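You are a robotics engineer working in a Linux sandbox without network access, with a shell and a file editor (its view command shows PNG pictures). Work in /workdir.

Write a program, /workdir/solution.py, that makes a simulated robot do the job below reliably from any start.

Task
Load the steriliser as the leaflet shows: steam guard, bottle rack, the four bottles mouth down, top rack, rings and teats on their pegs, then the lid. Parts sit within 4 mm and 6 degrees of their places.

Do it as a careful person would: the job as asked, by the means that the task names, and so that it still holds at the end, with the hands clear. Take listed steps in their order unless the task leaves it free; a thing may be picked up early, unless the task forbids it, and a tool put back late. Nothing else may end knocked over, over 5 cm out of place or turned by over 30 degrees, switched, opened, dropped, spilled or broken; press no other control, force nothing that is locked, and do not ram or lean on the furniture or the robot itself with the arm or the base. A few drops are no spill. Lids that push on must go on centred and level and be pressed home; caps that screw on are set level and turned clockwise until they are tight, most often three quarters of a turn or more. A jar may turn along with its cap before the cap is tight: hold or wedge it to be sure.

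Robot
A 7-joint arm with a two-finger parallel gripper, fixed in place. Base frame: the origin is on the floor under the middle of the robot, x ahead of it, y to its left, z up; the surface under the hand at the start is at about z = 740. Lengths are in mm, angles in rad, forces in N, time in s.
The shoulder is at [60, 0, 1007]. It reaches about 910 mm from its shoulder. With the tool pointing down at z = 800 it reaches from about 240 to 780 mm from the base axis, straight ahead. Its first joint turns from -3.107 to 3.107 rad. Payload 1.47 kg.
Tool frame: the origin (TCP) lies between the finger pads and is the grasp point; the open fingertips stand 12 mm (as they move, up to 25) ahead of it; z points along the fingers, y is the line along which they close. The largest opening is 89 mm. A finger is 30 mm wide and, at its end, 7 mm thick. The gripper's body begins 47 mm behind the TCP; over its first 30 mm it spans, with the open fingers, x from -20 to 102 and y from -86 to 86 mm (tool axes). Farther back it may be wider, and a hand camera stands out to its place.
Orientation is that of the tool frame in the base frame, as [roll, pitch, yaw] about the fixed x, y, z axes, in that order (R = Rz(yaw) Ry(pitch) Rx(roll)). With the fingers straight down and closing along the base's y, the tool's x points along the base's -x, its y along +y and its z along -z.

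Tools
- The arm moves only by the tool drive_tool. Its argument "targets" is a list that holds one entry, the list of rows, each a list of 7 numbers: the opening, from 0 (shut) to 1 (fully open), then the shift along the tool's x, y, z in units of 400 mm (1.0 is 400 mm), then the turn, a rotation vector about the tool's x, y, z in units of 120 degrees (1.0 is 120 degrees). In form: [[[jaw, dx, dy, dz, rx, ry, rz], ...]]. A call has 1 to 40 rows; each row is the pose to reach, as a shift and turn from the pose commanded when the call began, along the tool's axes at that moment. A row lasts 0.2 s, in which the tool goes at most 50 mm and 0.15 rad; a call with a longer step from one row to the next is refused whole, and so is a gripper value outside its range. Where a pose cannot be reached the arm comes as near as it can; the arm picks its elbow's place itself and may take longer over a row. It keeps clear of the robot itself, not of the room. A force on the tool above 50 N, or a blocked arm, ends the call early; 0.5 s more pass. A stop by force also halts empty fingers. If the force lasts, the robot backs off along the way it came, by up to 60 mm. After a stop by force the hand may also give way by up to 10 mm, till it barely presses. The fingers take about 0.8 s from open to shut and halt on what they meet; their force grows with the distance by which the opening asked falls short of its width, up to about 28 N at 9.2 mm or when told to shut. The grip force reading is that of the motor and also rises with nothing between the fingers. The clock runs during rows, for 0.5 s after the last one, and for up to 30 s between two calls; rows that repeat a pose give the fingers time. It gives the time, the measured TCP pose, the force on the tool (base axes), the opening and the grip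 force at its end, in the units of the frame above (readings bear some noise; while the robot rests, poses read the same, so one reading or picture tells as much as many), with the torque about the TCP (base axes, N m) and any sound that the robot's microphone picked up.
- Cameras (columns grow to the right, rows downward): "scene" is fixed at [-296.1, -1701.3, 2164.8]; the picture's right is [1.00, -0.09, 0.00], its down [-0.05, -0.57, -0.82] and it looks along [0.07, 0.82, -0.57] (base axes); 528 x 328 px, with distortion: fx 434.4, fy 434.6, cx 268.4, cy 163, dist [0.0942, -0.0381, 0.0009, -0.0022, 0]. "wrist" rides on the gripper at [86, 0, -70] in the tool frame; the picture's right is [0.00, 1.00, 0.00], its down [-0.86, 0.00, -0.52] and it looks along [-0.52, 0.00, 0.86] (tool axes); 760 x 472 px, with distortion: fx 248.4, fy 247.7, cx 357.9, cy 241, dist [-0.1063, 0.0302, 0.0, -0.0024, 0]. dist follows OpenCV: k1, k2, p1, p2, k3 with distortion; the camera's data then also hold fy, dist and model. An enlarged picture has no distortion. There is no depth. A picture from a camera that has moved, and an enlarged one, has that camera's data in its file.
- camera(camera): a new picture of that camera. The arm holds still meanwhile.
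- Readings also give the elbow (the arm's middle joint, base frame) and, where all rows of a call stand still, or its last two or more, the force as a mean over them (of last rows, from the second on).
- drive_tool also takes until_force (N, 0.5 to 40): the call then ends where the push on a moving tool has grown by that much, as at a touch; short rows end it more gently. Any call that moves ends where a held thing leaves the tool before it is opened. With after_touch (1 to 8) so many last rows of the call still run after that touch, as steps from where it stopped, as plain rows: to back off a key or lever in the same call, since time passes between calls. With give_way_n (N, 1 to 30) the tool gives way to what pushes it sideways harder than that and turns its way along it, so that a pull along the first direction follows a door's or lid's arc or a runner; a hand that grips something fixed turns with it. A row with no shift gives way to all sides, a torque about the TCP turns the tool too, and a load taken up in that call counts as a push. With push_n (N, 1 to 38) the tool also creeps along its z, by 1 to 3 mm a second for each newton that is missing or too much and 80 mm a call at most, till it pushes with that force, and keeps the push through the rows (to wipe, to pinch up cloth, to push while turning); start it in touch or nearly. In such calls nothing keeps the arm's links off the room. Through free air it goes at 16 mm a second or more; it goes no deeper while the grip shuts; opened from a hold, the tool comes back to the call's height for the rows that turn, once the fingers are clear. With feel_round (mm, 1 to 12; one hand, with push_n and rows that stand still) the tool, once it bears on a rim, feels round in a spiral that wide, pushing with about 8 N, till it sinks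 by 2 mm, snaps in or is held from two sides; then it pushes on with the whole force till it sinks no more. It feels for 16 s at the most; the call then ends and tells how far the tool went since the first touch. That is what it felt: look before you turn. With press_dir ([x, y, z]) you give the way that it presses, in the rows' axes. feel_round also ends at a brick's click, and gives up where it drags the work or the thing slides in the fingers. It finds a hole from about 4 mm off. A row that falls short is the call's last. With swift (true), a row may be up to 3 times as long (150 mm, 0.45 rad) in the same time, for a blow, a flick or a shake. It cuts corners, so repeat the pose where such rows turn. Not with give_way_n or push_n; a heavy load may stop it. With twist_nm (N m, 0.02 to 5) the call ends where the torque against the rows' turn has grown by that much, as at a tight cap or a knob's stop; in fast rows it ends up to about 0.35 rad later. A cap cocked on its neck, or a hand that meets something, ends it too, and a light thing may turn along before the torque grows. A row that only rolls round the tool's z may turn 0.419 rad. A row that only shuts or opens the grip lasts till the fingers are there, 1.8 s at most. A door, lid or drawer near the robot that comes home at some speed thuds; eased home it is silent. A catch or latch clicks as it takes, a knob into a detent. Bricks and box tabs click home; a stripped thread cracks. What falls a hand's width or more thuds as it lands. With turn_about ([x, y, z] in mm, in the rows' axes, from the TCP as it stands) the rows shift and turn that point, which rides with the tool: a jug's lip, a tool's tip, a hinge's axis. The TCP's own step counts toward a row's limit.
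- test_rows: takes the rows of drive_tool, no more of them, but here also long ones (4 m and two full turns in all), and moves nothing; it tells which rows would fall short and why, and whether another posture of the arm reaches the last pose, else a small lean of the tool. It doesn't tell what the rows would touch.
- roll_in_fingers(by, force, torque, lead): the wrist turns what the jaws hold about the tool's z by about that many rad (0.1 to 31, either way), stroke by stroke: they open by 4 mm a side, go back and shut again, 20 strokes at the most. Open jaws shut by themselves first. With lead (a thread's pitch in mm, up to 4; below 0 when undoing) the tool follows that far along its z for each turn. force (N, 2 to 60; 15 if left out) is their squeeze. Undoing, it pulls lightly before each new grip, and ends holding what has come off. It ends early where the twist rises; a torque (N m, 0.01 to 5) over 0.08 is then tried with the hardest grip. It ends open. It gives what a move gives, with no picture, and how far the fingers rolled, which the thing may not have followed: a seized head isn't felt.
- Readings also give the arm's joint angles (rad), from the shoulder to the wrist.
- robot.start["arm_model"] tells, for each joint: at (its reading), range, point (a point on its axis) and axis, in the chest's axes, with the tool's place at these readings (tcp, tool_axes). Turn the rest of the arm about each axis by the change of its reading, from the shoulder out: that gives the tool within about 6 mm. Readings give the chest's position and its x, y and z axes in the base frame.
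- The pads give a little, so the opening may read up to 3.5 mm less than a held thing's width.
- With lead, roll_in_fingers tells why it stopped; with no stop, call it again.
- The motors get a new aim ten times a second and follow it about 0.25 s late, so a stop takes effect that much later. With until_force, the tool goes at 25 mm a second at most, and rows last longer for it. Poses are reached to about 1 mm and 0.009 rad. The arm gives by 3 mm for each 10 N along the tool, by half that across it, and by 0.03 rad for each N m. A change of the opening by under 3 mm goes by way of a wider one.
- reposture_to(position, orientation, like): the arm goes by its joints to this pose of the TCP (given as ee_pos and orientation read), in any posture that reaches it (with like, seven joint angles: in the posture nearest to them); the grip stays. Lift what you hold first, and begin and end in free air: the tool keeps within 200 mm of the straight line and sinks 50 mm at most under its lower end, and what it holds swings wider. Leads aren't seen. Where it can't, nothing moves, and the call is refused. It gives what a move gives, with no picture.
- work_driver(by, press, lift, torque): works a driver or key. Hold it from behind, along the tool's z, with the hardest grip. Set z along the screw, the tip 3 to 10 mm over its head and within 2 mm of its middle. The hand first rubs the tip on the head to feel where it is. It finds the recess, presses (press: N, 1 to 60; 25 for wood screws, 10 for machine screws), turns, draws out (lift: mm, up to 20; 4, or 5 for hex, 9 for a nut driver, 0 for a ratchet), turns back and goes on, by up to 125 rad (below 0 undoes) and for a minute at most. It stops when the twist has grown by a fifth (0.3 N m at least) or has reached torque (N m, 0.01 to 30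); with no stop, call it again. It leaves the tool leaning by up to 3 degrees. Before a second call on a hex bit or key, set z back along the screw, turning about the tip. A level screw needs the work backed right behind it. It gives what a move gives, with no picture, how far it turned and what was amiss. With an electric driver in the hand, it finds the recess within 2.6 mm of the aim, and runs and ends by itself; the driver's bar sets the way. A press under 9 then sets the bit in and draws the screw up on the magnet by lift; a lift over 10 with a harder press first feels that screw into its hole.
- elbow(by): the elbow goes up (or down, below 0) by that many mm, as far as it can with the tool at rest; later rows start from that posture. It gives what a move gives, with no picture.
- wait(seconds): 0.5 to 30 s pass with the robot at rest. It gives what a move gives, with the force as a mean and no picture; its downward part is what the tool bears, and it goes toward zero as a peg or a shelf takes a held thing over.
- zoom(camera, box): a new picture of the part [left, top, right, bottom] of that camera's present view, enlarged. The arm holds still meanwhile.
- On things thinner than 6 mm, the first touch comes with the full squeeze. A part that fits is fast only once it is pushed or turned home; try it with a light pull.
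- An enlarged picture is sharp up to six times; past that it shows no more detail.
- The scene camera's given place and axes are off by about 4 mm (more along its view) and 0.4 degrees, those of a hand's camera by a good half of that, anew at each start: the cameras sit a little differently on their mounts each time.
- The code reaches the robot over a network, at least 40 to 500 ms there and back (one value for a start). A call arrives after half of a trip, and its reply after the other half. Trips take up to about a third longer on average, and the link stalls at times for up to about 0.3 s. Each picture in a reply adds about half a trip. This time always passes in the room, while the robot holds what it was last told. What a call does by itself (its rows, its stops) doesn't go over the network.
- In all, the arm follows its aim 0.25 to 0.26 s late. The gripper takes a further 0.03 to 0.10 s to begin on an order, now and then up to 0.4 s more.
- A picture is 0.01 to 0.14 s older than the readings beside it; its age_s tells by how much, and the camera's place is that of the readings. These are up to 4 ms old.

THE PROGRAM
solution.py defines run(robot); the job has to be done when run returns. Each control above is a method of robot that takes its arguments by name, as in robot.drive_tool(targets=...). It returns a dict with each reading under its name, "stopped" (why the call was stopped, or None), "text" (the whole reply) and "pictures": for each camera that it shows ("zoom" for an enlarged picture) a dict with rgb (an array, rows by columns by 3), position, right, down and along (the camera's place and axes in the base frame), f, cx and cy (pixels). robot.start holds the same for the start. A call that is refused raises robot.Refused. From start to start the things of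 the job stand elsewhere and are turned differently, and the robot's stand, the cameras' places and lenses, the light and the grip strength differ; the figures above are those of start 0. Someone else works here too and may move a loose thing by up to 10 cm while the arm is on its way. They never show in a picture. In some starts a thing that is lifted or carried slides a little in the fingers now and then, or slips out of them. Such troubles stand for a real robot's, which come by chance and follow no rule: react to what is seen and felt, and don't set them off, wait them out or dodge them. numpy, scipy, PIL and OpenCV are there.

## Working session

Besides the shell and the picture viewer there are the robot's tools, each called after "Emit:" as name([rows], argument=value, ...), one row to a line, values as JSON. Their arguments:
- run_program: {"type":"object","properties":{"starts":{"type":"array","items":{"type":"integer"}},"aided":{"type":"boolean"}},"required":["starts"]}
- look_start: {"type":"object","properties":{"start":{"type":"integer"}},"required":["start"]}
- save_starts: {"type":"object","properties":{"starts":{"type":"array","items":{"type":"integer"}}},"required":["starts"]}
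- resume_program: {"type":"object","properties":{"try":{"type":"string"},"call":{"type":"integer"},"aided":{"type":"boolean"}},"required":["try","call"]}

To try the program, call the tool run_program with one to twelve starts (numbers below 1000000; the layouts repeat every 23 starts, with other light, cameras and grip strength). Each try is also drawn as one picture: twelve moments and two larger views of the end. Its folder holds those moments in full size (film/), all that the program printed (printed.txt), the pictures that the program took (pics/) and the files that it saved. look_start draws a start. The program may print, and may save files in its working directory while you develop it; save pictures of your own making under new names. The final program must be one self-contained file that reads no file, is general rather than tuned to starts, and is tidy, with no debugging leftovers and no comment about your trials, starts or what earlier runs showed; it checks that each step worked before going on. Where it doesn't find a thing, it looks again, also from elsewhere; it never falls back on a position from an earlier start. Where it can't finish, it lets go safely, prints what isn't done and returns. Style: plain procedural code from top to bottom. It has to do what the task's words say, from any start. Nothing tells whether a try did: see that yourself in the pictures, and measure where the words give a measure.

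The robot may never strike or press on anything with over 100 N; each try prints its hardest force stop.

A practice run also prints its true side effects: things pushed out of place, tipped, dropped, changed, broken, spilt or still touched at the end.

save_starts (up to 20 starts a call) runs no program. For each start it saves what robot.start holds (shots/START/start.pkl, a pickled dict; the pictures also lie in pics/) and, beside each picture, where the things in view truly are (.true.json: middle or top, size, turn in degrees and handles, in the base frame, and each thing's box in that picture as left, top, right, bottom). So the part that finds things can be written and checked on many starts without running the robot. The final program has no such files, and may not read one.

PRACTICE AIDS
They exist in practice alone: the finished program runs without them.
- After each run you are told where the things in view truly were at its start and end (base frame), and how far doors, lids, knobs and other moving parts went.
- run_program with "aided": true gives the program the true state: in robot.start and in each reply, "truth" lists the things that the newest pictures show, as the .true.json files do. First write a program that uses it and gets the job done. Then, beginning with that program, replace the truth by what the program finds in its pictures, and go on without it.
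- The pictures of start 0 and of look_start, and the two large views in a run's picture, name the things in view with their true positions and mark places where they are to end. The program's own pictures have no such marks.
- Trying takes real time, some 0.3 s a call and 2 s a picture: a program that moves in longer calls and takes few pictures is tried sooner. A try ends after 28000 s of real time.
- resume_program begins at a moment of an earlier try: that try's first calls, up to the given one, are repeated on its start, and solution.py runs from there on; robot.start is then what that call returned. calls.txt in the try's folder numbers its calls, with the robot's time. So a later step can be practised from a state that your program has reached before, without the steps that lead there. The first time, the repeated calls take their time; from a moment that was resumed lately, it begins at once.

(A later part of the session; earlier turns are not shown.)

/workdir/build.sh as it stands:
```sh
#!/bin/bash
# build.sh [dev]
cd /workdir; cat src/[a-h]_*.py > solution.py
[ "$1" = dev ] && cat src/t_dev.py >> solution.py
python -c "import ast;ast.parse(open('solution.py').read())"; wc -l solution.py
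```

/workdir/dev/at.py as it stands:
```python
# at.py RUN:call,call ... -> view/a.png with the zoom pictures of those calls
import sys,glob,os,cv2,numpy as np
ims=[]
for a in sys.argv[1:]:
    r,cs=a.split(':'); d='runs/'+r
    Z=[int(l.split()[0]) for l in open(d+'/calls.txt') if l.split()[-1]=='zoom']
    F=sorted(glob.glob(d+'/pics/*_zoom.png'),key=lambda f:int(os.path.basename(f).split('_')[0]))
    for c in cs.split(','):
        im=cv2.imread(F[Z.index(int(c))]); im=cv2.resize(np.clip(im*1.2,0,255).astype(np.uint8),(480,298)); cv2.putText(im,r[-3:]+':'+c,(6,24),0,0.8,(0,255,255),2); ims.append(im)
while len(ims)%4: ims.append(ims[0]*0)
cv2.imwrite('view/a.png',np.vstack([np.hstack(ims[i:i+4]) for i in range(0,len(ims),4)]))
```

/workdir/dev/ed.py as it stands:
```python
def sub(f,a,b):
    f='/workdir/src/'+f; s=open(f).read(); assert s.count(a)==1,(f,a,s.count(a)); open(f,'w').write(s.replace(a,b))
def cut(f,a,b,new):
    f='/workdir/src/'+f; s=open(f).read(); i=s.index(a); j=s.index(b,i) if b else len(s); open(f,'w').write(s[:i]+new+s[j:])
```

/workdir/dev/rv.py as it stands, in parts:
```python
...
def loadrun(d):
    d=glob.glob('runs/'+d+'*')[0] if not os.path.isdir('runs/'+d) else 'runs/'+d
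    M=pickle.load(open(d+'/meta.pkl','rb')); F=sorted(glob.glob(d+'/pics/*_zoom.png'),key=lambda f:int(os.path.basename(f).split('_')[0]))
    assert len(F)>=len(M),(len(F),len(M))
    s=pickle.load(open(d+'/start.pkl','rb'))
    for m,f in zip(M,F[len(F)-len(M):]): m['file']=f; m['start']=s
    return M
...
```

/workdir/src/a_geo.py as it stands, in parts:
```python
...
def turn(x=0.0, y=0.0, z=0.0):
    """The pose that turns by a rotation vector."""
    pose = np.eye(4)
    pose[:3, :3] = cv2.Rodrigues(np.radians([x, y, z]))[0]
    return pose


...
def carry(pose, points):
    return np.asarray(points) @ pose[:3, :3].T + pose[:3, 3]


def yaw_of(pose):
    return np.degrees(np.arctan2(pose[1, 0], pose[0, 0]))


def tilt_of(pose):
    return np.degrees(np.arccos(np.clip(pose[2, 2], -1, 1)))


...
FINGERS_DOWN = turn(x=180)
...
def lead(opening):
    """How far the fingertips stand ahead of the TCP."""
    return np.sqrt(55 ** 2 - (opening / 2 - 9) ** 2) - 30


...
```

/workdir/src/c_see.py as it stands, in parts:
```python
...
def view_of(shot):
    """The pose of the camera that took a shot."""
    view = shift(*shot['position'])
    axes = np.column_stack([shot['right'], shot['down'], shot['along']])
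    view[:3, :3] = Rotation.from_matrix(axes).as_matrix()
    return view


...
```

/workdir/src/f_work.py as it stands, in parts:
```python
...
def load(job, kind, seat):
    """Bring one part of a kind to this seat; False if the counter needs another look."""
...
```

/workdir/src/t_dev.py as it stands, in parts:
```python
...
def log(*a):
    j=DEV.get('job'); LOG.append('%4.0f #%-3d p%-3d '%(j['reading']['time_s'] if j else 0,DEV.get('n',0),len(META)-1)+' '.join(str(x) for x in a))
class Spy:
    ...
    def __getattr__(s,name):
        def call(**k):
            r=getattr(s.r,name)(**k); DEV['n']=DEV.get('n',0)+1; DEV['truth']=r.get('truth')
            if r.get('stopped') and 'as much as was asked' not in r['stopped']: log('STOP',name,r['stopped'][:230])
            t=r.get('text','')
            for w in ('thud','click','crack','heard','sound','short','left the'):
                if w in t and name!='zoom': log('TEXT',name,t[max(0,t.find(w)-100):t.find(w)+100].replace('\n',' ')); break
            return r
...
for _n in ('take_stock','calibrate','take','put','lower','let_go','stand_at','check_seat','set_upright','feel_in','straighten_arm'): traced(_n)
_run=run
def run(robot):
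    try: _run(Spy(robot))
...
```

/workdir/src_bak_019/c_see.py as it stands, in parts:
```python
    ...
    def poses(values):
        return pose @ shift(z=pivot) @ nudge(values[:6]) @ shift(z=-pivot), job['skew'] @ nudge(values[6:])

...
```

View /workdir/view/a.png

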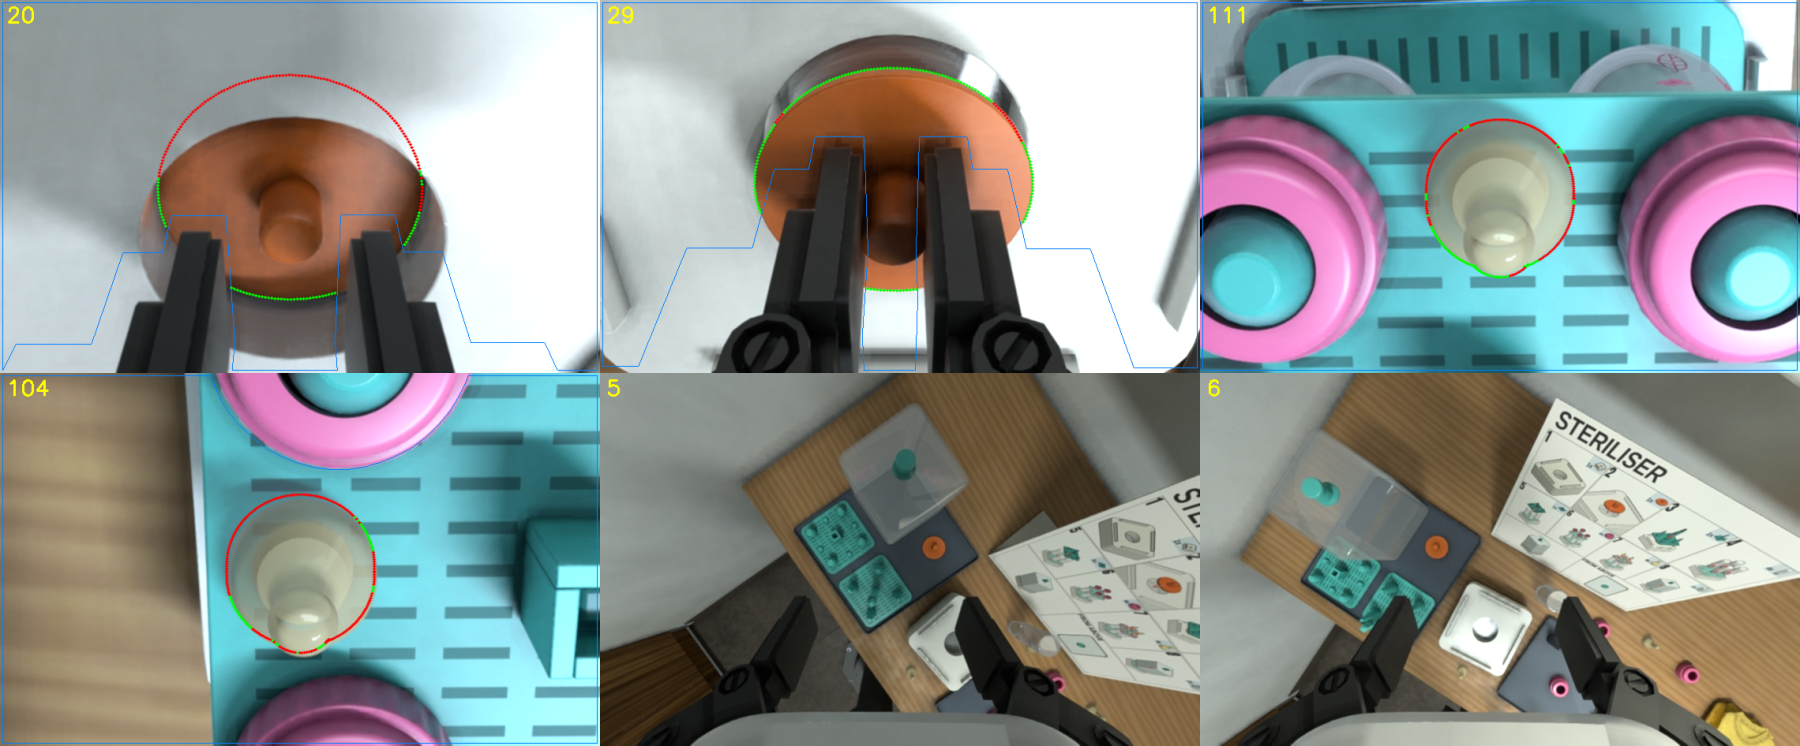

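```bash
cd /workdir; python dev/at.py 021_start104:188,191,197,200,203,216 021_start109:447,450,455,465,468,471,484,487 && echo ok
```

```text
ok
```

View /workdir/view/a.png

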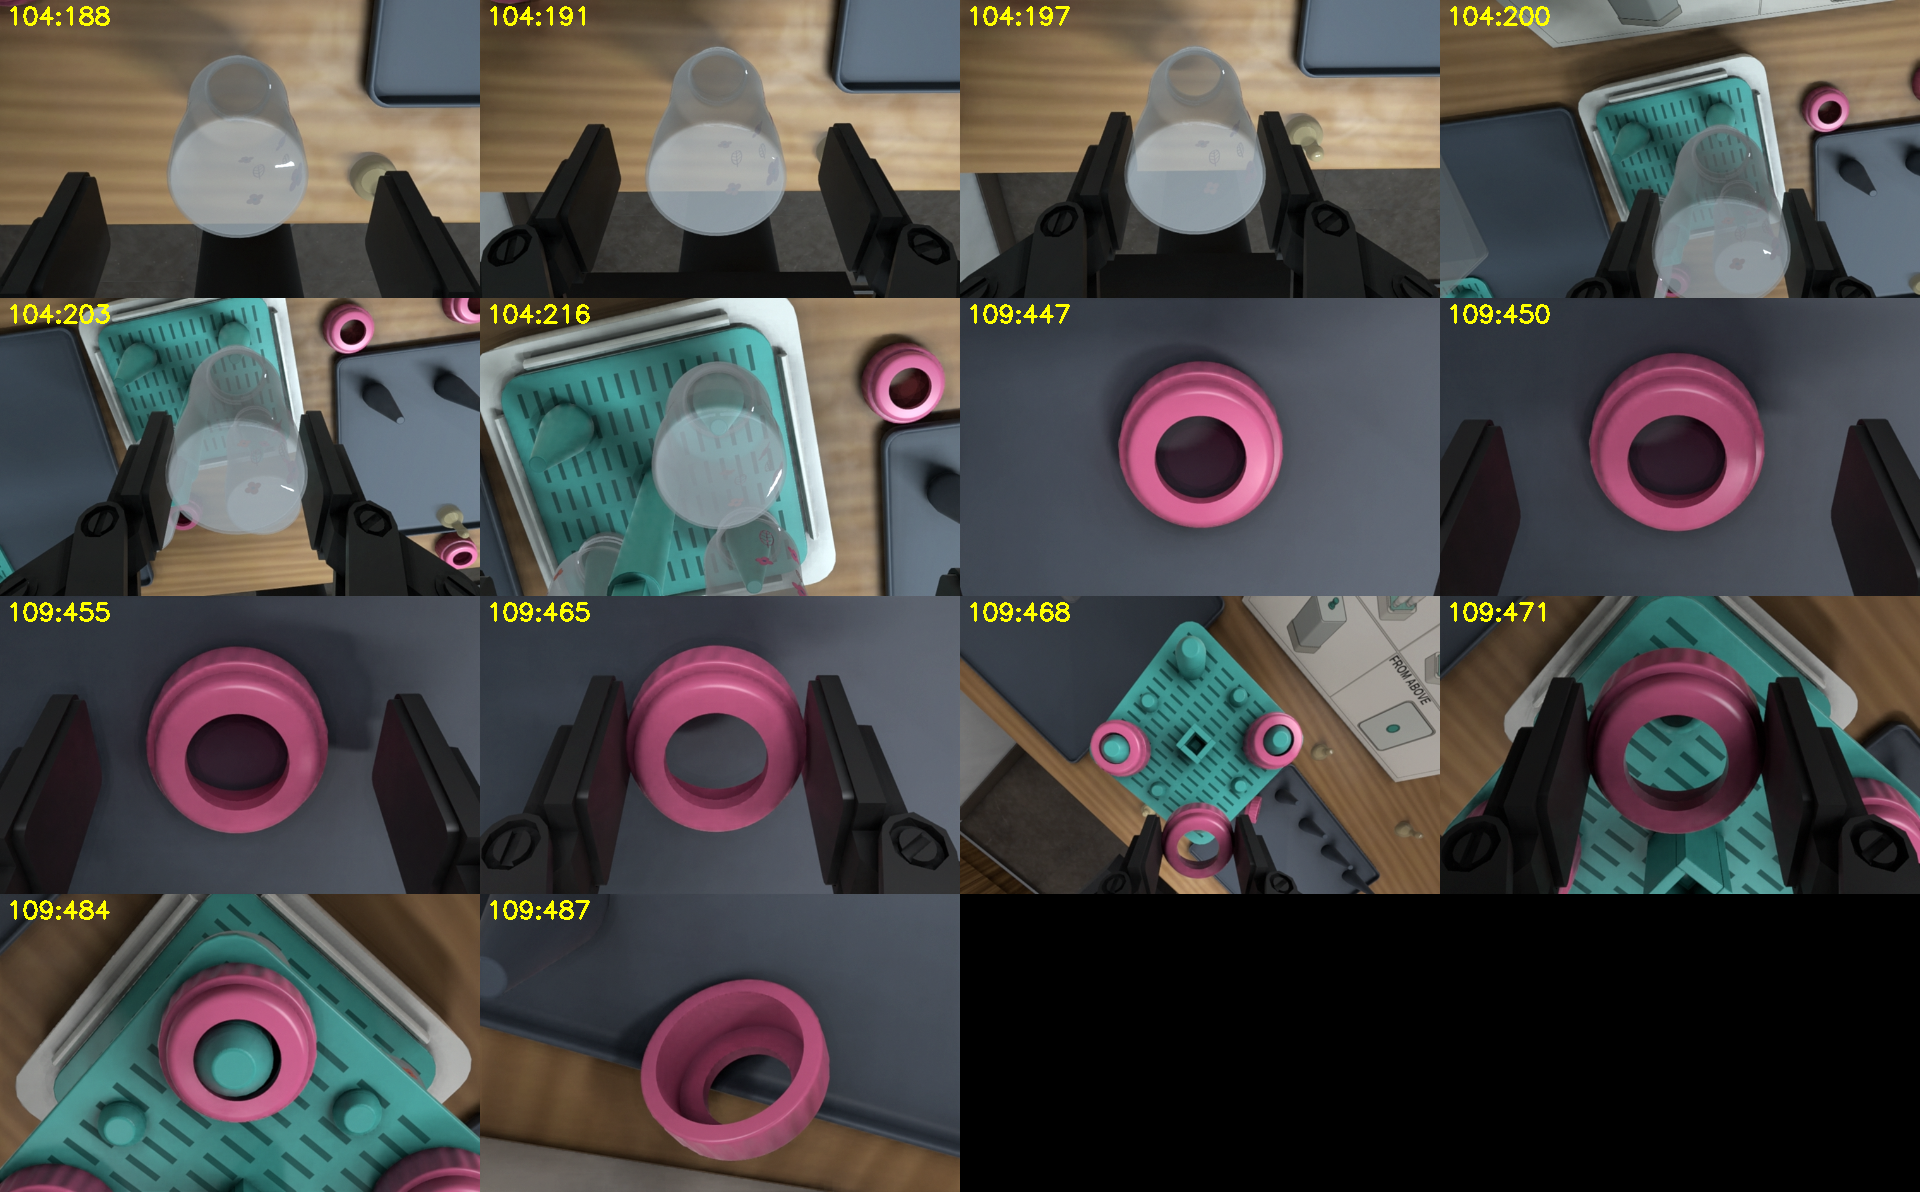

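```bash
cd /workdir; awk '$1>216 && $1<275{printf "%s:%s:%s ", $1,$2,substr($4,1,1)}' runs/021_start104/calls.txt | fold -w 200; echo; awk '$1>325 && $1<388{printf "%s:%s:%s ", $1,$2,substr($4,1,1)}' runs/021_start109/calls.txt | fold -w 200
```

```text
217:364.6:d 218:365.9:w 219:369.1:r 220:373.4:d 221:374.7:w 222:375.1:z 223:377.6:d 224:378.9:w 225:379.3:z 226:380.7:d 227:381.6:d 228:384.4:d 229:385.7:w 230:386.0:z 231:387.4:d 232:388.4:d 233:389.
5:d 234:390.5:d 235:391.7:d 236:393.7:d 237:395.0:w 238:396.4:d 239:397.7:w 240:398.0:z 241:405.2:d 242:406.5:w 243:406.8:z 244:409.0:d 245:410.3:w 246:411.7:w 247:412.0:z 248:414.7:d 249:415.8:d 250:
416.9:d 251:417.9:d 252:419.0:d 253:420.0:d 254:422.3:d 255:423.6:w 256:425.2:d 257:426.5:w 258:426.9:z 259:429.6:d 260:430.9:w 261:431.3:z 262:432.6:d 263:433.9:w 264:436.9:d 265:438.2:w 266:439.4:d 
267:441.4:d 268:443.0:d 269:444.3:w 270:447.3:r 271:449.4:d 272:450.7:w 273:451.1:z 274:453.9:d 
326:478.3:d 327:479.2:d 328:480.2:d 329:481.1:d 330:482.1:d 331:484.0:d 332:485.2:w 333:486.6:d 334:487.8:w 335:488.1:z 336:492.3:d 337:493.5:w 338:493.8:z 339:495.7:d 340:496.9:w 341:497.2:z 342:498.
4:d 343:499.4:d 344:500.3:d 345:501.3:d 346:502.2:d 347:503.2:d 348:505.2:d 349:507.1:d 350:508.3:d 351:509.9:d 352:511.3:d 353:512.5:w 354:512.8:z 355:519.6:d 356:520.9:w 357:522.1:w 358:522.3:z 359:
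524.0:d 360:525.2:w 361:525.5:z 362:526.7:d 363:527.6:d 364:529.8:d 365:531.0:w 366:531.3:z 367:532.5:d 368:533.5:d 369:534.4:d 370:536.3:d 371:537.5:w 372:538.9:d 373:540.1:w 374:540.4:z 375:545.7:d 
376:547.2:d 377:548.8:d 378:551.9:d 379:553.1:w 380:553.3:z 381:555.6:d 382:556.8:w 383:557.0:z 384:559.3:d 385:560.5:w 386:560.8:z 387:563.6:d 
```

```bash
cd /workdir; python dev/at.py 021_start104:222,225,230,240,243,247,258,261 021_start109:358,361,366,374 && echo ok
```

```text
ok
```

View /workdir/view/a.png

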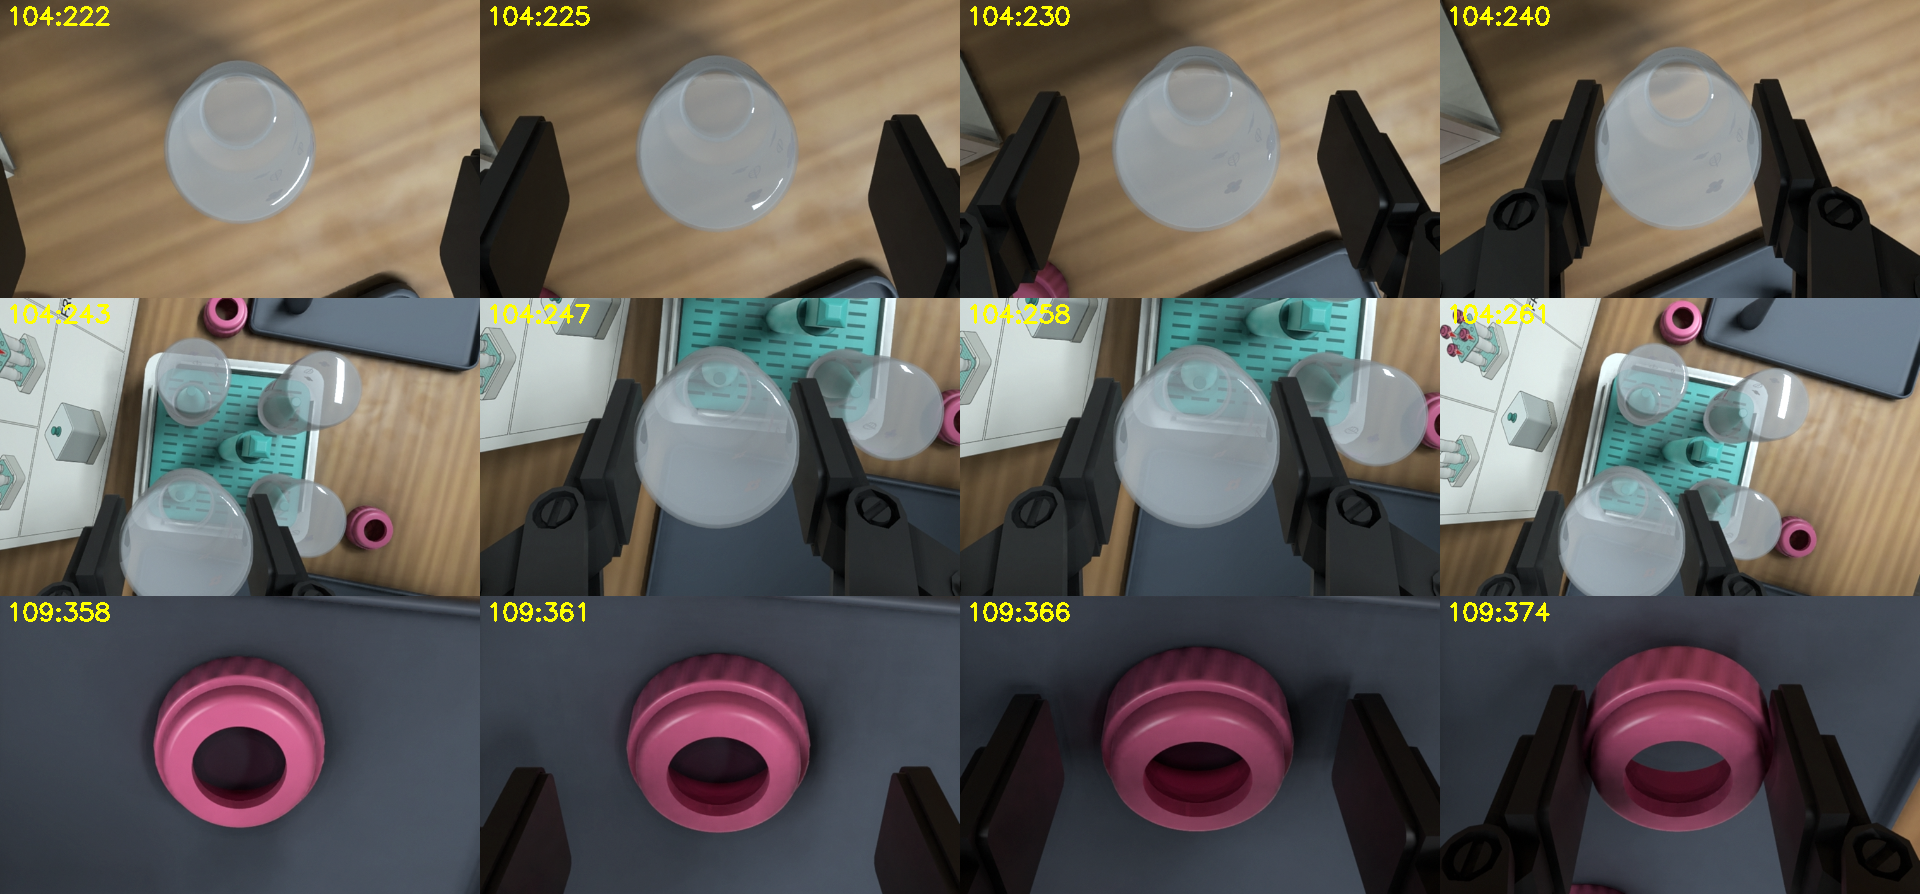

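```bash
cd /workdir; cat > solution.py <<'E'
def run(robot):
    print(robot.start['text'].replace('\n',' | '))
E
```

```text
(no output)
```

Emit:
resume_program(try="021_start104", call=254)

```text
start 104: the program ran to its end; ended at 419 s after 0 calls; force stops 0; side effects: steam bottle3 is still touched; picture: runs/022_start104/film.png
truly, at the start (base frame, mm): steriliser base middle [683.0, 77.0, 769.0], turned -85.0 degrees; steam guard middle [635.0, 306.0, 753.0], turned -147.0 degrees; bottle rack middle [468.0, 287.0, 817.0], turned -90.0 degrees; top rack middle [468.0, 463.0, 761.0], turned -90.0 degrees; steriliser lid middle [653.0, 450.0, 848.0], turned -90.0 degrees; washed bottle middle [431.0, 15.0, 796.0], turned -170.0 degrees; washed ring middle [382.0, -216.0, 750.0], turned -18.0 degrees; washed teat middle [544.0, -428.0, 758.0], turned 72.0 degrees; washed bottle middle [514.0, -109.0, 800.0], turned 25.0 degrees; washed ring middle [502.0, 135.0, 750.0], turned -108.0 degrees; washed teat middle [369.0, -72.0, 758.0], turned -154.0 degrees; washed bottle middle [631.0, -440.0, 796.0], turned 160.0 degrees; washed ring middle [708.0, -74.0, 750.0], turned 23.0 degrees; washed teat middle [444.0, -201.0, 762.0], turned 32.0 degrees; washed bottle middle [792.0, -335.0, 796.0], turned 180.0 degrees; washed ring middle [722.0, -194.0, 750.0], turned 132.0 degrees
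truly, at the end (base frame, mm): steriliser base middle [683.0, 77.0, 769.0], turned -85.0 degrees; bottle rack middle [682.0, 78.0, 863.0], turned -85.0 degrees; top rack middle [468.0, 463.0, 761.0], turned -90.0 degrees; steriliser lid middle [653.0, 450.0, 848.0], turned -90.0 degrees; washed bottle middle [726.0, 39.0, 851.0], turned -178.0 degrees; washed ring middle [382.0, -216.0, 750.0], turned -18.0 degrees; washed bottle middle [636.0, 118.0, 851.0], turned 36.0 degrees; washed ring middle [502.0, 135.0, 750.0], turned -108.0 degrees; washed teat middle [369.0, -72.0, 758.0], turned -154.0 degrees; washed bottle middle [643.0, 34.0, 851.0], turned -111.0 degrees; washed ring middle [708.0, -74.0, 750.0], turned 23.0 degrees; washed teat middle [444.0, -201.0, 762.0], turned 32.0 degrees; washed bottle middle [721.0, 124.0, 859.0], turned 125.0 degrees; washed ring middle [722.0, -194.0, 750.0], turned 132.0 degrees; steriliser leaflet middle [905.0, -10.0, 873.0], turned -90.0 degrees; rack tray middle [565.0, 375.0, 746.0], turned -90.0 degrees
time_s: 419.1 | ee_pos: [719.5, 129.2, 915.0] | orientation: [-3.135, -0.52, -1.39] | wrist_force: [-1.1, -0.1, -0.5] | moment: [-0.02, -0.02, 0.05] | opening: 49.0 | gripper_force: 27.6 | joint angles: [0.691, 0.948, -0.649, 0.998, -0.007, 1.347, 1.651] | elbow: [281.2, 144.2, 1144.5] | joints allow a turn about the tool's z of: [1.571, -4.887] | chest position: [-0.1, 0.1, 1007.1] | chest axes: [[1.0, 0.0, 0.0], [0.0, 1.0, 0.0], [0.0, 0.0, 1.0]]
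```

Emit:
resume_program(try="021_start104", call=264)

```text
start 104: the program ran to its end; ended at 437 s after 0 calls; force stops 0; side effects: steam bottle3 is still touched; picture: runs/023_start104/film.png
truly, at the start (base frame, mm): steriliser base middle [683.0, 77.0, 769.0], turned -85.0 degrees; steam guard middle [635.0, 306.0, 753.0], turned -147.0 degrees; bottle rack middle [468.0, 287.0, 817.0], turned -90.0 degrees; top rack middle [468.0, 463.0, 761.0], turned -90.0 degrees; steriliser lid middle [653.0, 450.0, 848.0], turned -90.0 degrees; washed bottle middle [431.0, 15.0, 796.0], turned -170.0 degrees; washed ring middle [382.0, -216.0, 750.0], turned -18.0 degrees; washed teat middle [544.0, -428.0, 758.0], turned 72.0 degrees; washed bottle middle [514.0, -109.0, 800.0], turned 25.0 degrees; washed ring middle [502.0, 135.0, 750.0], turned -108.0 degrees; washed teat middle [369.0, -72.0, 758.0], turned -154.0 degrees; washed bottle middle [631.0, -440.0, 796.0], turned 160.0 degrees; washed ring middle [708.0, -74.0, 750.0], turned 23.0 degrees; washed teat middle [444.0, -201.0, 762.0], turned 32.0 degrees; washed bottle middle [792.0, -335.0, 796.0], turned 180.0 degrees; washed ring middle [722.0, -194.0, 750.0], turned 132.0 degrees
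truly, at the end (base frame, mm): steriliser base middle [683.0, 77.0, 769.0], turned -85.0 degrees; bottle rack middle [682.0, 78.0, 863.0], turned -86.0 degrees; top rack middle [468.0, 463.0, 761.0], turned -90.0 degrees; steriliser lid middle [653.0, 450.0, 848.0], turned -90.0 degrees; washed ring middle [382.0, -216.0, 750.0], turned -18.0 degrees; washed ring middle [502.0, 135.0, 750.0], turned -108.0 degrees; washed ring middle [708.0, -74.0, 750.0], turned 23.0 degrees; washed bottle middle [799.0, -337.0, 796.0], turned -179.0 degrees; washed ring middle [722.0, -194.0, 750.0], turned 132.0 degrees; draining tray middle [550.0, -220.0, 772.0], turned -90.0 degrees; steriliser leaflet middle [905.0, -10.0, 873.0], turned -90.0 degrees; folded yellow baby t-shirt middle [678.0, -652.0, 750.0], turned -91.0 degrees; folded yellow baby t-shirt middle [670.0, -655.0, 770.0], turned -89.0 degrees
time_s: 436.6 | ee_pos: [793.0, -335.0, 851.5] | orientation: [-3.123, -0.563, -0.423] | wrist_force: [-1.5, 5.7, 20.3] | moment: [0.31, -0.07, 0.06] | opening: 49.0 | gripper_force: 27.7 | joint angles: [-0.379, 0.998, -0.086, 1.091, 0.176, 0.494, -0.119] | elbow: [313.2, -104.8, 1122.5] | joints allow a turn about the tool's z of: [3.491, -3.491] | chest position: [-0.6, 0.4, 1007.1] | chest axes: [[1.0, 0.0, 0.0005], [0.0, 1.0, -0.0003], [-0.0005, 0.0003, 1.0]]
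```

Emit:
resume_program(try="021_start109", call=375)

```text
start 109: the program ran to its end; ended at 545 s after 0 calls; force stops 0; side effects: steam ring2 is still touched; picture: runs/024_start109/film.png
truly, at the start (base frame, mm): steriliser base middle [465.0, 269.0, 769.0], turned -83.0 degrees; steam guard middle [564.0, 493.0, 753.0], turned -93.0 degrees; bottle rack middle [368.0, 487.0, 817.0], turned -90.0 degrees; top rack middle [368.0, 663.0, 761.0], turned -90.0 degrees; steriliser lid middle [553.0, 650.0, 848.0], turned -90.0 degrees; washed bottle middle [298.0, -4.0, 796.0], turned 102.0 degrees; washed ring middle [626.0, 6.0, 750.0], turned 76.0 degrees; washed teat middle [632.0, 116.0, 758.0], turned 134.0 degrees; washed bottle middle [622.0, 188.0, 796.0], turned 168.0 degrees; washed ring middle [660.0, -258.0, 750.0], turned -67.0 degrees; washed teat middle [322.0, 249.0, 758.0], turned -7.0 degrees; washed bottle middle [269.0, 92.0, 796.0], turned 42.0 degrees; washed ring middle [410.0, -134.0, 754.0], turned -4.0 degrees; washed teat middle [670.0, -125.0, 758.0], turned -58.0 degrees; washed bottle middle [415.0, -299.0, 796.0], turned 112.0 degrees; washed ring middle [436.0, 11.0, 754.0], turned 172.0 degrees
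truly, at the end (base frame, mm): steriliser base middle [465.0, 269.0, 769.0], turned -83.0 degrees; bottle rack middle [466.0, 268.0, 863.0], turned -173.0 degrees; top rack middle [466.0, 268.0, 929.0], turned -174.0 degrees; steriliser lid middle [553.0, 650.0, 848.0], turned -90.0 degrees; washed ring middle [517.0, 225.0, 926.0], turned 112.0 degrees; washed teat middle [632.0, 116.0, 758.0], turned 134.0 degrees; washed bottle middle [428.0, 222.0, 851.0], turned -161.0 degrees; washed ring middle [660.0, -258.0, 750.0], turned -67.0 degrees; washed bottle middle [513.0, 232.0, 851.0], turned 18.0 degrees; washed ring middle [419.0, 223.0, 969.0], turned 120.0 degrees; washed teat middle [670.0, -125.0, 758.0], turned -58.0 degrees; washed ring middle [436.0, 11.0, 754.0], turned 172.0 degrees; draining tray middle [450.0, -20.0, 772.0], turned -90.0 degrees; steriliser leaflet middle [785.0, 190.0, 873.0], turned -86.0 degrees; rack tray middle [465.0, 575.0, 746.0], turned -90.0 degrees
time_s: 545.1 | ee_pos: [418.8, 222.3, 998.2] | orientation: [-3.14, -0.007, 0.733] | wrist_force: [-0.2, 0.5, 0.3] | moment: [0.01, 0.01, 0.02] | opening: 40.4 | gripper_force: 20.2 | joint angles: [0.988, -0.201, -0.403, 2.149, -0.082, 1.171, -0.11] | elbow: [72.4, -19.2, 1304.0] | joints allow a turn about the tool's z of: [3.142, -2.967] | chest position: [-0.1, -0.0, 1006.8] | chest axes: [[1.0, 0.0, 0.0], [0.0, 1.0, 0.0], [0.0, 0.0, 1.0]]
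```

```bash
cd /workdir; sed -n '1,3p;243,270p' runs/021_start104/calls.txt | tr '\n' ';'; echo; echo; sed -n '1,3p;243,270p' runs/023_start104/calls.txt | tr '\n' ';'; echo; wc -l runs/02[1-4]_start104/calls.txt; ls runs/023_start104/ runs/023_start104/pics | head -20
```

```text
1 1.3 s drive_tool;2 4.7 s reposture_to;3 8.9 s drive_tool;243 406.8 s zoom;244 409.0 s drive_tool;245 410.3 s wait;246 411.7 s wait;247 412.0 s zoom;248 414.7 s drive_tool;249 415.8 s drive_tool;250 416.9 s drive_tool;251 417.9 s drive_tool;252 419.0 s drive_tool;253 420.0 s drive_tool;254 422.3 s drive_tool;255 423.6 s wait;256 425.2 s drive_tool;257 426.5 s wait;258 426.9 s zoom;259 429.6 s drive_tool;260 430.9 s wait;261 431.3 s zoom;262 432.6 s drive_tool;263 433.9 s wait;264 436.9 s drive_tool;265 438.2 s wait;266 439.4 s drive_tool;267 441.4 s drive_tool;268 443.0 s drive_tool;269 444.3 s wait;270 447.3 s reposture_to;

1 1.3 s drive_tool;2 4.7 s reposture_to;3 8.9 s drive_tool;243 406.8 s zoom;244 409.0 s drive_tool;245 410.3 s wait;246 411.7 s wait;247 412.0 s zoom;248 414.7 s drive_tool;249 415.8 s drive_tool;250 416.9 s drive_tool;251 417.9 s drive_tool;252 419.0 s drive_tool;253 420.0 s drive_tool;254 419.1 s drive_tool;255 420.4 s wait;256 422.0 s drive_tool;257 423.3 s wait;258 423.6 s zoom;259 425.9 s drive_tool;260 427.2 s wait;261 427.6 s zoom;262 429.0 s drive_tool;263 430.4 s wait;264 436.6 s drive_tool;
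  433 runs/021_start104/calls.txt
  254 runs/022_start104/calls.txt
  264 runs/023_start104/calls.txt
  951 total
runs/023_start104/:
calls.txt
film
film.png
printed.txt
solution.pyls: cannot access 'runs/023_start104/pics': No such file or directory
```

```bash
cd /workdir; export OMP_NUM_THREADS=1; cat dev/slides.py; python dev/slides.py $(ls runs | grep "^01[0134569]_") 2>&1 | cut -c1-220 | tail -70
cd dev; python - <<'E'
from ed import *
sub('t_dev.py',"_run=run\n","""_follow=follow
def follow(job,poses,*a,**k):
    r=_follow(job,poses,*a,**k)
    if r=='fell short': log('SHORT',poses[-1][:3,3],job['reading']['text'].replace('\\n',' | ')[:420],'PREV',DEV.get('last','').replace('\\n',' | '))
    return r
_run=run
""")
sub('t_dev.py',"            t=r.get('text','')\n","            t=r.get('text','')\n            if name=='drive_tool': DEV['last']=t\n")
E
cd ..; ./build.sh dev
```

```text
from rv import *
for d in sys.argv[1:]:
    M=loadrun(d); s=d[4:]+':'; n=0; i=0
    while i<len(M):
        if M[i]['held'] and not M[i-1]['held']:
            n+=1; k=M[i]['held']; g=M[i]['grip']; j=i; out=[]
            while j<len(M) and M[j]['held']:
                c=carry(M[j]['tool']@g,(0,0,HEIGHT[k]/2)); T=[t for t in M[j]['truth'] or [] if NAMES.get(t['name'])==k]
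                if T:
                    t=min(T,key=lambda t:np.linalg.norm(t['centre']-c)); e=np.array(t['centre'])-c
                    if np.linalg.norm(e)<45: out.append(e[2])
                j+=1
            if out and (min(out)<-2 or j-i<2): s+=' [%d %s %s%s]'%(n,k,' '.join('%.0f'%o for o in out),' LOST' if j-i<2 else '')
            i=j
        else: i+=1
    print(s)
start3:
start5: [16 lid -1 -4]
start6:
start7: [4 bottle -15 -16 -16 -16]
start10:
start11:
start12: [1 guard 0 -2 -2 -2 -3 -7]
start13: [7 top rack -1 0 0 0 -1 -0 -0 -7 -8 -7 -8 -8 -8] [10 top rack 1 1 -6 -7 -7 -7 -6 -6 -7 -7 -6 -6 -7]
start8: [7 top rack 0 0 -7 -6 -6 -7] [17 lid -1 -5]
start9:
start10: [2 rack 1 LOST] [3 rack -24 LOST] [9 top rack -0 LOST]
start14:
start15: [16 lid -1 -7]
start16:
start17: [5 bottle 0 0 -1 -6 -5 -6] [11 ring -25 LOST] [17 lid -1 -11]
start18:
start19:
start20: [1 guard -0 -5 -5] [7 top rack -0 -5 -5] [16 lid -0 -6]
start21:
start22:
start33:
start39:
start26:
start27:
start28:
start29: [2 rack -24 LOST] [4 bottle 1 -2 -2] [13 ring -0 -4 -3]
start30:
start31: [1 guard -0 -2 -3] [16 lid -0 -5]
start32:
start34:
start44: [2 rack -24 LOST] [4 bottle 0 -4 -3] [17 lid 1 0 -5 -5]
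start46:
start47: [16 lid -6 -7]
start48: [3 bottle 0 -2 -3] [8 ring -1 -5 -5]
start35: [4 bottle -1 -3 -3] [11 ring -0 LOST]
start36:
start52:
start53: [3 bottle 0 -3 -4 -8 -8 -8] [9 ring 0 -0 -8]
start56:
start60:
start61:
start62:
start63:
start64: [2 rack 1 -5 -5] [6 bottle -0 -4 -4] [16 lid -24 LOST]
start65: [7 top rack 0 -5 -5] [10 ring -0 LOST] [11 ring -1 -3 -3]
start66:
start58:
start70: [8 ring 0 -4 -4] [16 lid 0 -3]
start75: [11 ring 1 LOST]
start79: [11 ring -0 LOST] [17 lid 0 0 -3 -3]
start85: [11 ring 0 LOST]
start88: [2 rack 1 1 -5 -5 -5 -5] [7 top rack 0 -5 -5]
1365 solution.py
```

Emit:
run_program(starts=[104], aided=true)

```text
start 104: the program ran to its end; ended at 1092 s after 681 calls; force stops 0; side effects: none; picture: runs/025_start104/film.png
truly, at the start (base frame, mm): steriliser base middle [683.0, 77.0, 769.0], turned -85.0 degrees; steam guard middle [635.0, 306.0, 753.0], turned -147.0 degrees; bottle rack middle [468.0, 287.0, 817.0], turned -90.0 degrees; top rack middle [468.0, 463.0, 761.0], turned -90.0 degrees; steriliser lid middle [653.0, 450.0, 848.0], turned -90.0 degrees; washed bottle middle [431.0, 15.0, 796.0], turned -170.0 degrees; washed ring middle [382.0, -216.0, 750.0], turned -18.0 degrees; washed teat middle [544.0, -428.0, 758.0], turned 72.0 degrees; washed bottle middle [514.0, -109.0, 800.0], turned 25.0 degrees; washed ring middle [502.0, 135.0, 750.0], turned -108.0 degrees; washed teat middle [369.0, -72.0, 758.0], turned -154.0 degrees; washed bottle middle [631.0, -440.0, 796.0], turned 160.0 degrees; washed ring middle [708.0, -74.0, 750.0], turned 23.0 degrees; washed teat middle [444.0, -201.0, 762.0], turned 32.0 degrees; washed bottle middle [792.0, -335.0, 796.0], turned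 180.0 degrees; washed ring middle [722.0, -194.0, 750.0], turned 132.0 degrees
truly, at the end (base frame, mm): steriliser base middle [683.0, 77.0, 769.0], turned -85.0 degrees; bottle rack middle [682.0, 77.0, 863.0], turned -85.0 degrees; top rack middle [682.0, 77.0, 929.0], turned -175.0 degrees; steriliser lid middle [684.0, 77.0, 894.0], turned -85.0 degrees; washed bottle middle [644.0, 33.0, 851.0], turned -117.0 degrees; washed ring middle [633.0, 120.0, 926.0], turned 36.0 degrees; washed teat middle [677.0, 133.0, 934.0], turned 124.0 degrees; washed bottle middle [636.0, 116.0, 851.0], turned 36.0 degrees; washed ring middle [724.0, 128.0, 926.0], turned 162.0 degrees; washed teat middle [628.0, 73.0, 934.0], turned -135.0 degrees; washed bottle middle [726.0, 39.0, 851.0], turned -176.0 degrees; washed ring middle [734.0, 36.0, 926.0], turned -44.0 degrees; washed teat middle [738.0, 83.0, 934.0], turned 139.0 degrees; washed ring middle [640.0, 26.0, 926.0], turned 167.0 degrees; washed teat middle [688.0, 23.0, 934.0], turned -73.0 degrees
```

```bash
cd /workdir; export OMP_NUM_THREADS=1; grep "SHORT\|False\|check_seat None\|STOP\|Traceback\|stand_at\|straighten_arm " runs/025_start104/log.txt | cut -c1-900; cat > /tmp/t.py <<'E'
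import sys,json,glob,os; sys.path.insert(0,'dev')
from rv import *
d='runs/021_start104'; Z=[int(l.split()[0]) for l in open(d+'/calls.txt') if l.split()[-1]=='zoom']
F=sorted(glob.glob(d+'/pics/*_zoom.json'),key=lambda f:int(os.path.basename(f).split('_')[0]))
M=loadrun('025_start104')
for c in (240,243,247,258,261,273):
    T=view_of(json.load(open(F[Z.index(c)])))@inv(M[-1]['mount']); print(c,T[:3,3].round(1),round(yaw_of(T),1),round(tilt_of(T@FINGERS_DOWN),1))
for i,m in enumerate(M):
    if m['held']=='bottle': T=m['tool']; print(i,m['tag'],T[:3,3].round(1),round(yaw_of(T),1),round(tilt_of(T@FINGERS_DOWN),1),m['joints'])
E
python /tmp/t.py
```

```text
   0 #0   p-1  > straighten_arm 
   0 #2   p-1  < straighten_arm None F [-0.7, -0.6, -0.1] op 88.7
  49 #28  p7   > straighten_arm 
  52 #30  p7   < straighten_arm None F [0.1, 0.2, 0.3] op 88.7
 399 #241 p52  SHORT [715.7 127.1 997.1] time_s: 399.0 | ee_pos: [715.3, 104.1, 1065.7] | orientation: [-3.138, -0.515, -1.334] | wrist_force: [0.5, 0.1, 0.0] | mean force: [0.11, 0.05, -0.45] | moment: [0.01, -0.03, 0.01] | opening: 48.9 | gripper_force: 27.9 | joint angles: [0.44, 0.932, -0.346, 0.475, -0.244, 1.751, 1.518] | elbow: [305.5, 97.4, 1144.6] | chest position: [-0.1, 0.1, 1007.1] | chest axes: [[1.0, 0.0, 0.0], [0.0, 1.0, 0.0], [0.0, 0.0, 1.0] PREV time_s: 397.7 | ee_pos: [715.2, 104.4, 1065.7] | orientation: [-3.138, -0.515, -1.335] | wrist_force: [-0.1, -0.5, -0.2] | moment: [0.03, -0.01, -0.03] | opening: 48.9 | gripper_force: 27.4 | joint angles: [0.44, 0.934, -0.346, 0.471, -0.244, 1.752, 1.518] | elbow: [307.5, 96.2, 1141.7] | out of reach, approached as far as the arm can: row 20 (row 20: the arm is stretched; short by 19.0 mm and 0.035 rad) | joints allow a turn abo
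 399 #241 p52  < put False F [0.5, 0.1, 0.0] op 48.9
 399 #241 p52  > stand_at 
 413 #247 p52  < stand_at None F [0.2, 0.0, -0.2] op 59.2
 442 #266 p58  > straighten_arm 
 445 #268 p58  < straighten_arm None F [0.2, 0.2, 0.4] op 88.8
 460 #278 p61  > straighten_arm 
 479 #280 p61  < straighten_arm None F [0.4, -0.2, 0.4] op 88.8
 684 #417 p89  > straighten_arm 
 690 #419 p89  < straighten_arm None F [-0.3, -0.2, -0.4] op 88.7
240 [ 786.7 -332.9  876.3] -24.5 29.8
243 [713.1 128.5 995.6] -79.7 29.8
247 [719.8 131.7 981.1] -80.1 29.4
258 [721.4 130.1 978.3] -79.8 29.9
261 [721.1 130.4 997.7] -73.7 29.4
273 [ 339.8 -174.1 1149.9] -32.0 32.6
31 measure_held [ 514.5 -108.8  876.7] -12.1 0.1 [-0.517, 0.113, 0.286, 2.187, -0.04, 0.848, 0.005]
32 look_at [635.9 116.6 993.1] -1.1 0.9 [-0.183, 0.428, 0.501, 1.457, -0.22, 1.304, 0.354]
33 measure_held [636.7 115.8 974.7] -1.1 0.5 [-0.19, 0.435, 0.496, 1.499, -0.216, 1.253, 0.351]
38 measure_held [431.1  14.2 873.4] 0.0 0.3 [-0.319, -0.195, 0.358, 2.529, 0.094, 0.805, -0.033]
39 look_at [644.2  33.3 993.8] 52.9 0.8 [-0.29, 0.4, 0.436, 1.482, -0.169, 1.283, -0.761]
40 measure_held [644.   32.5 975.5] 52.9 0.6 [-0.291, 0.412, 0.433, 1.517, -0.175, 1.244, -0.759]
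45 measure_held [ 630.3 -439.5  875.3] -36.0 10.0 [-0.656, 0.855, -0.003, 1.094, 0.014, 1.018, -0.038]
46 look_at [726.4  38.5 993.3] -13.0 10.3 [-0.003, 0.56, 0.115, 1.248, -0.129, 1.168, 0.356]
47 measure_held [722.9  39.8 978.1] -13.0 10.3 [-0.003, 0.548, 0.115, 1.311, -0.129, 1.119, 0.363]
52 measure_held [ 787.6 -333.2  876.4] -23.9 30.1 [-0.459, 0.955, 0.047, 1.075, -0.051, 0.588, 0.01]
65 measure_held [ 787.4 -331.9  876.7] -24.1 30.1 [-0.497, 0.953, 0.115, 1.082, -0.126, 0.588, 0.049]
66 look_at [716.1 121.8 998. ] 17.1 29.6 [-0.164, 0.339, 0.377, 1.744, -0.115, 0.569, -0.054]
67 measure_held [717.5 122.4 979.3] 17.3 29.8 [-0.204, 0.37, 0.421, 1.766, -0.147, 0.522, -0.042]
```

```bash
cd /workdir; export OMP_NUM_THREADS=1; cat > /tmp/t.py <<'E'
import sys; sys.path.insert(0,'dev')
from rv import *
import collections
C=collections.Counter(); H=[]
for d in sys.argv[1:]:
    M=loadrun(d)
    for i,m in enumerate(M):
        if m['held'] and not M[i-1]['held']:
            T=m['tool']; lean=round(np.degrees(np.arcsin(T[:3,2]@turn(z=yaw_of(T))[:3,0]))/10)*10
            C[m['held'],lean]+=1
            if m['held']=='ring' and lean==0:
                g=T@m['grip']; tip=carry(T,(0,0,lead(48.4)))[2]
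                tr=[t for t in m['truth'] if t['name']=='washed ring' and np.linalg.norm(np.array(t['centre'])-g[:3,3])<20]
                if tr: H.append((tip-g[2,3],tip-tr[0]['foot_top_z'][0]))
print(sorted(C.items())); H=np.array(H); H=H[H[:,0]<8]; print(len(H),H.mean(0),H.std(0),H.min(0),H.max(0))
E
python /tmp/t.py $(ls runs | grep "^01[569]_")
```

```text
[(('bottle', 0), 79), (('bottle', 10), 25), (('bottle', 20), 4), (('bottle', 30), 10), (('bottle', 40), 2), (('guard', -20), 1), (('guard', -10), 7), (('guard', 0), 16), (('guard', 10), 5), (('guard', 20), 1), (('lid', 0), 1), (('lid', 10), 3), (('lid', 20), 14), (('lid', 30), 6), (('lid', 40), 6), (('rack', 0), 32), (('ring', 0), 71), (('ring', 10), 17), (('ring', 20), 33), (('ring', 30), 3), (('ring', 40), 1), (('teat', -10), 11), (('teat', 0), 30), (('teat', 10), 55), (('teat', 20), 16), (('teat', 30), 1), (('teat', 40), 3), (('top rack', 0), 22), (('top rack', 10), 5), (('top rack', 20), 2), (('top rack', 40), 1)]
63 [2.46 2.6 ] [0.39 0.61] [1.61 1.14] [3.57 3.74]
```

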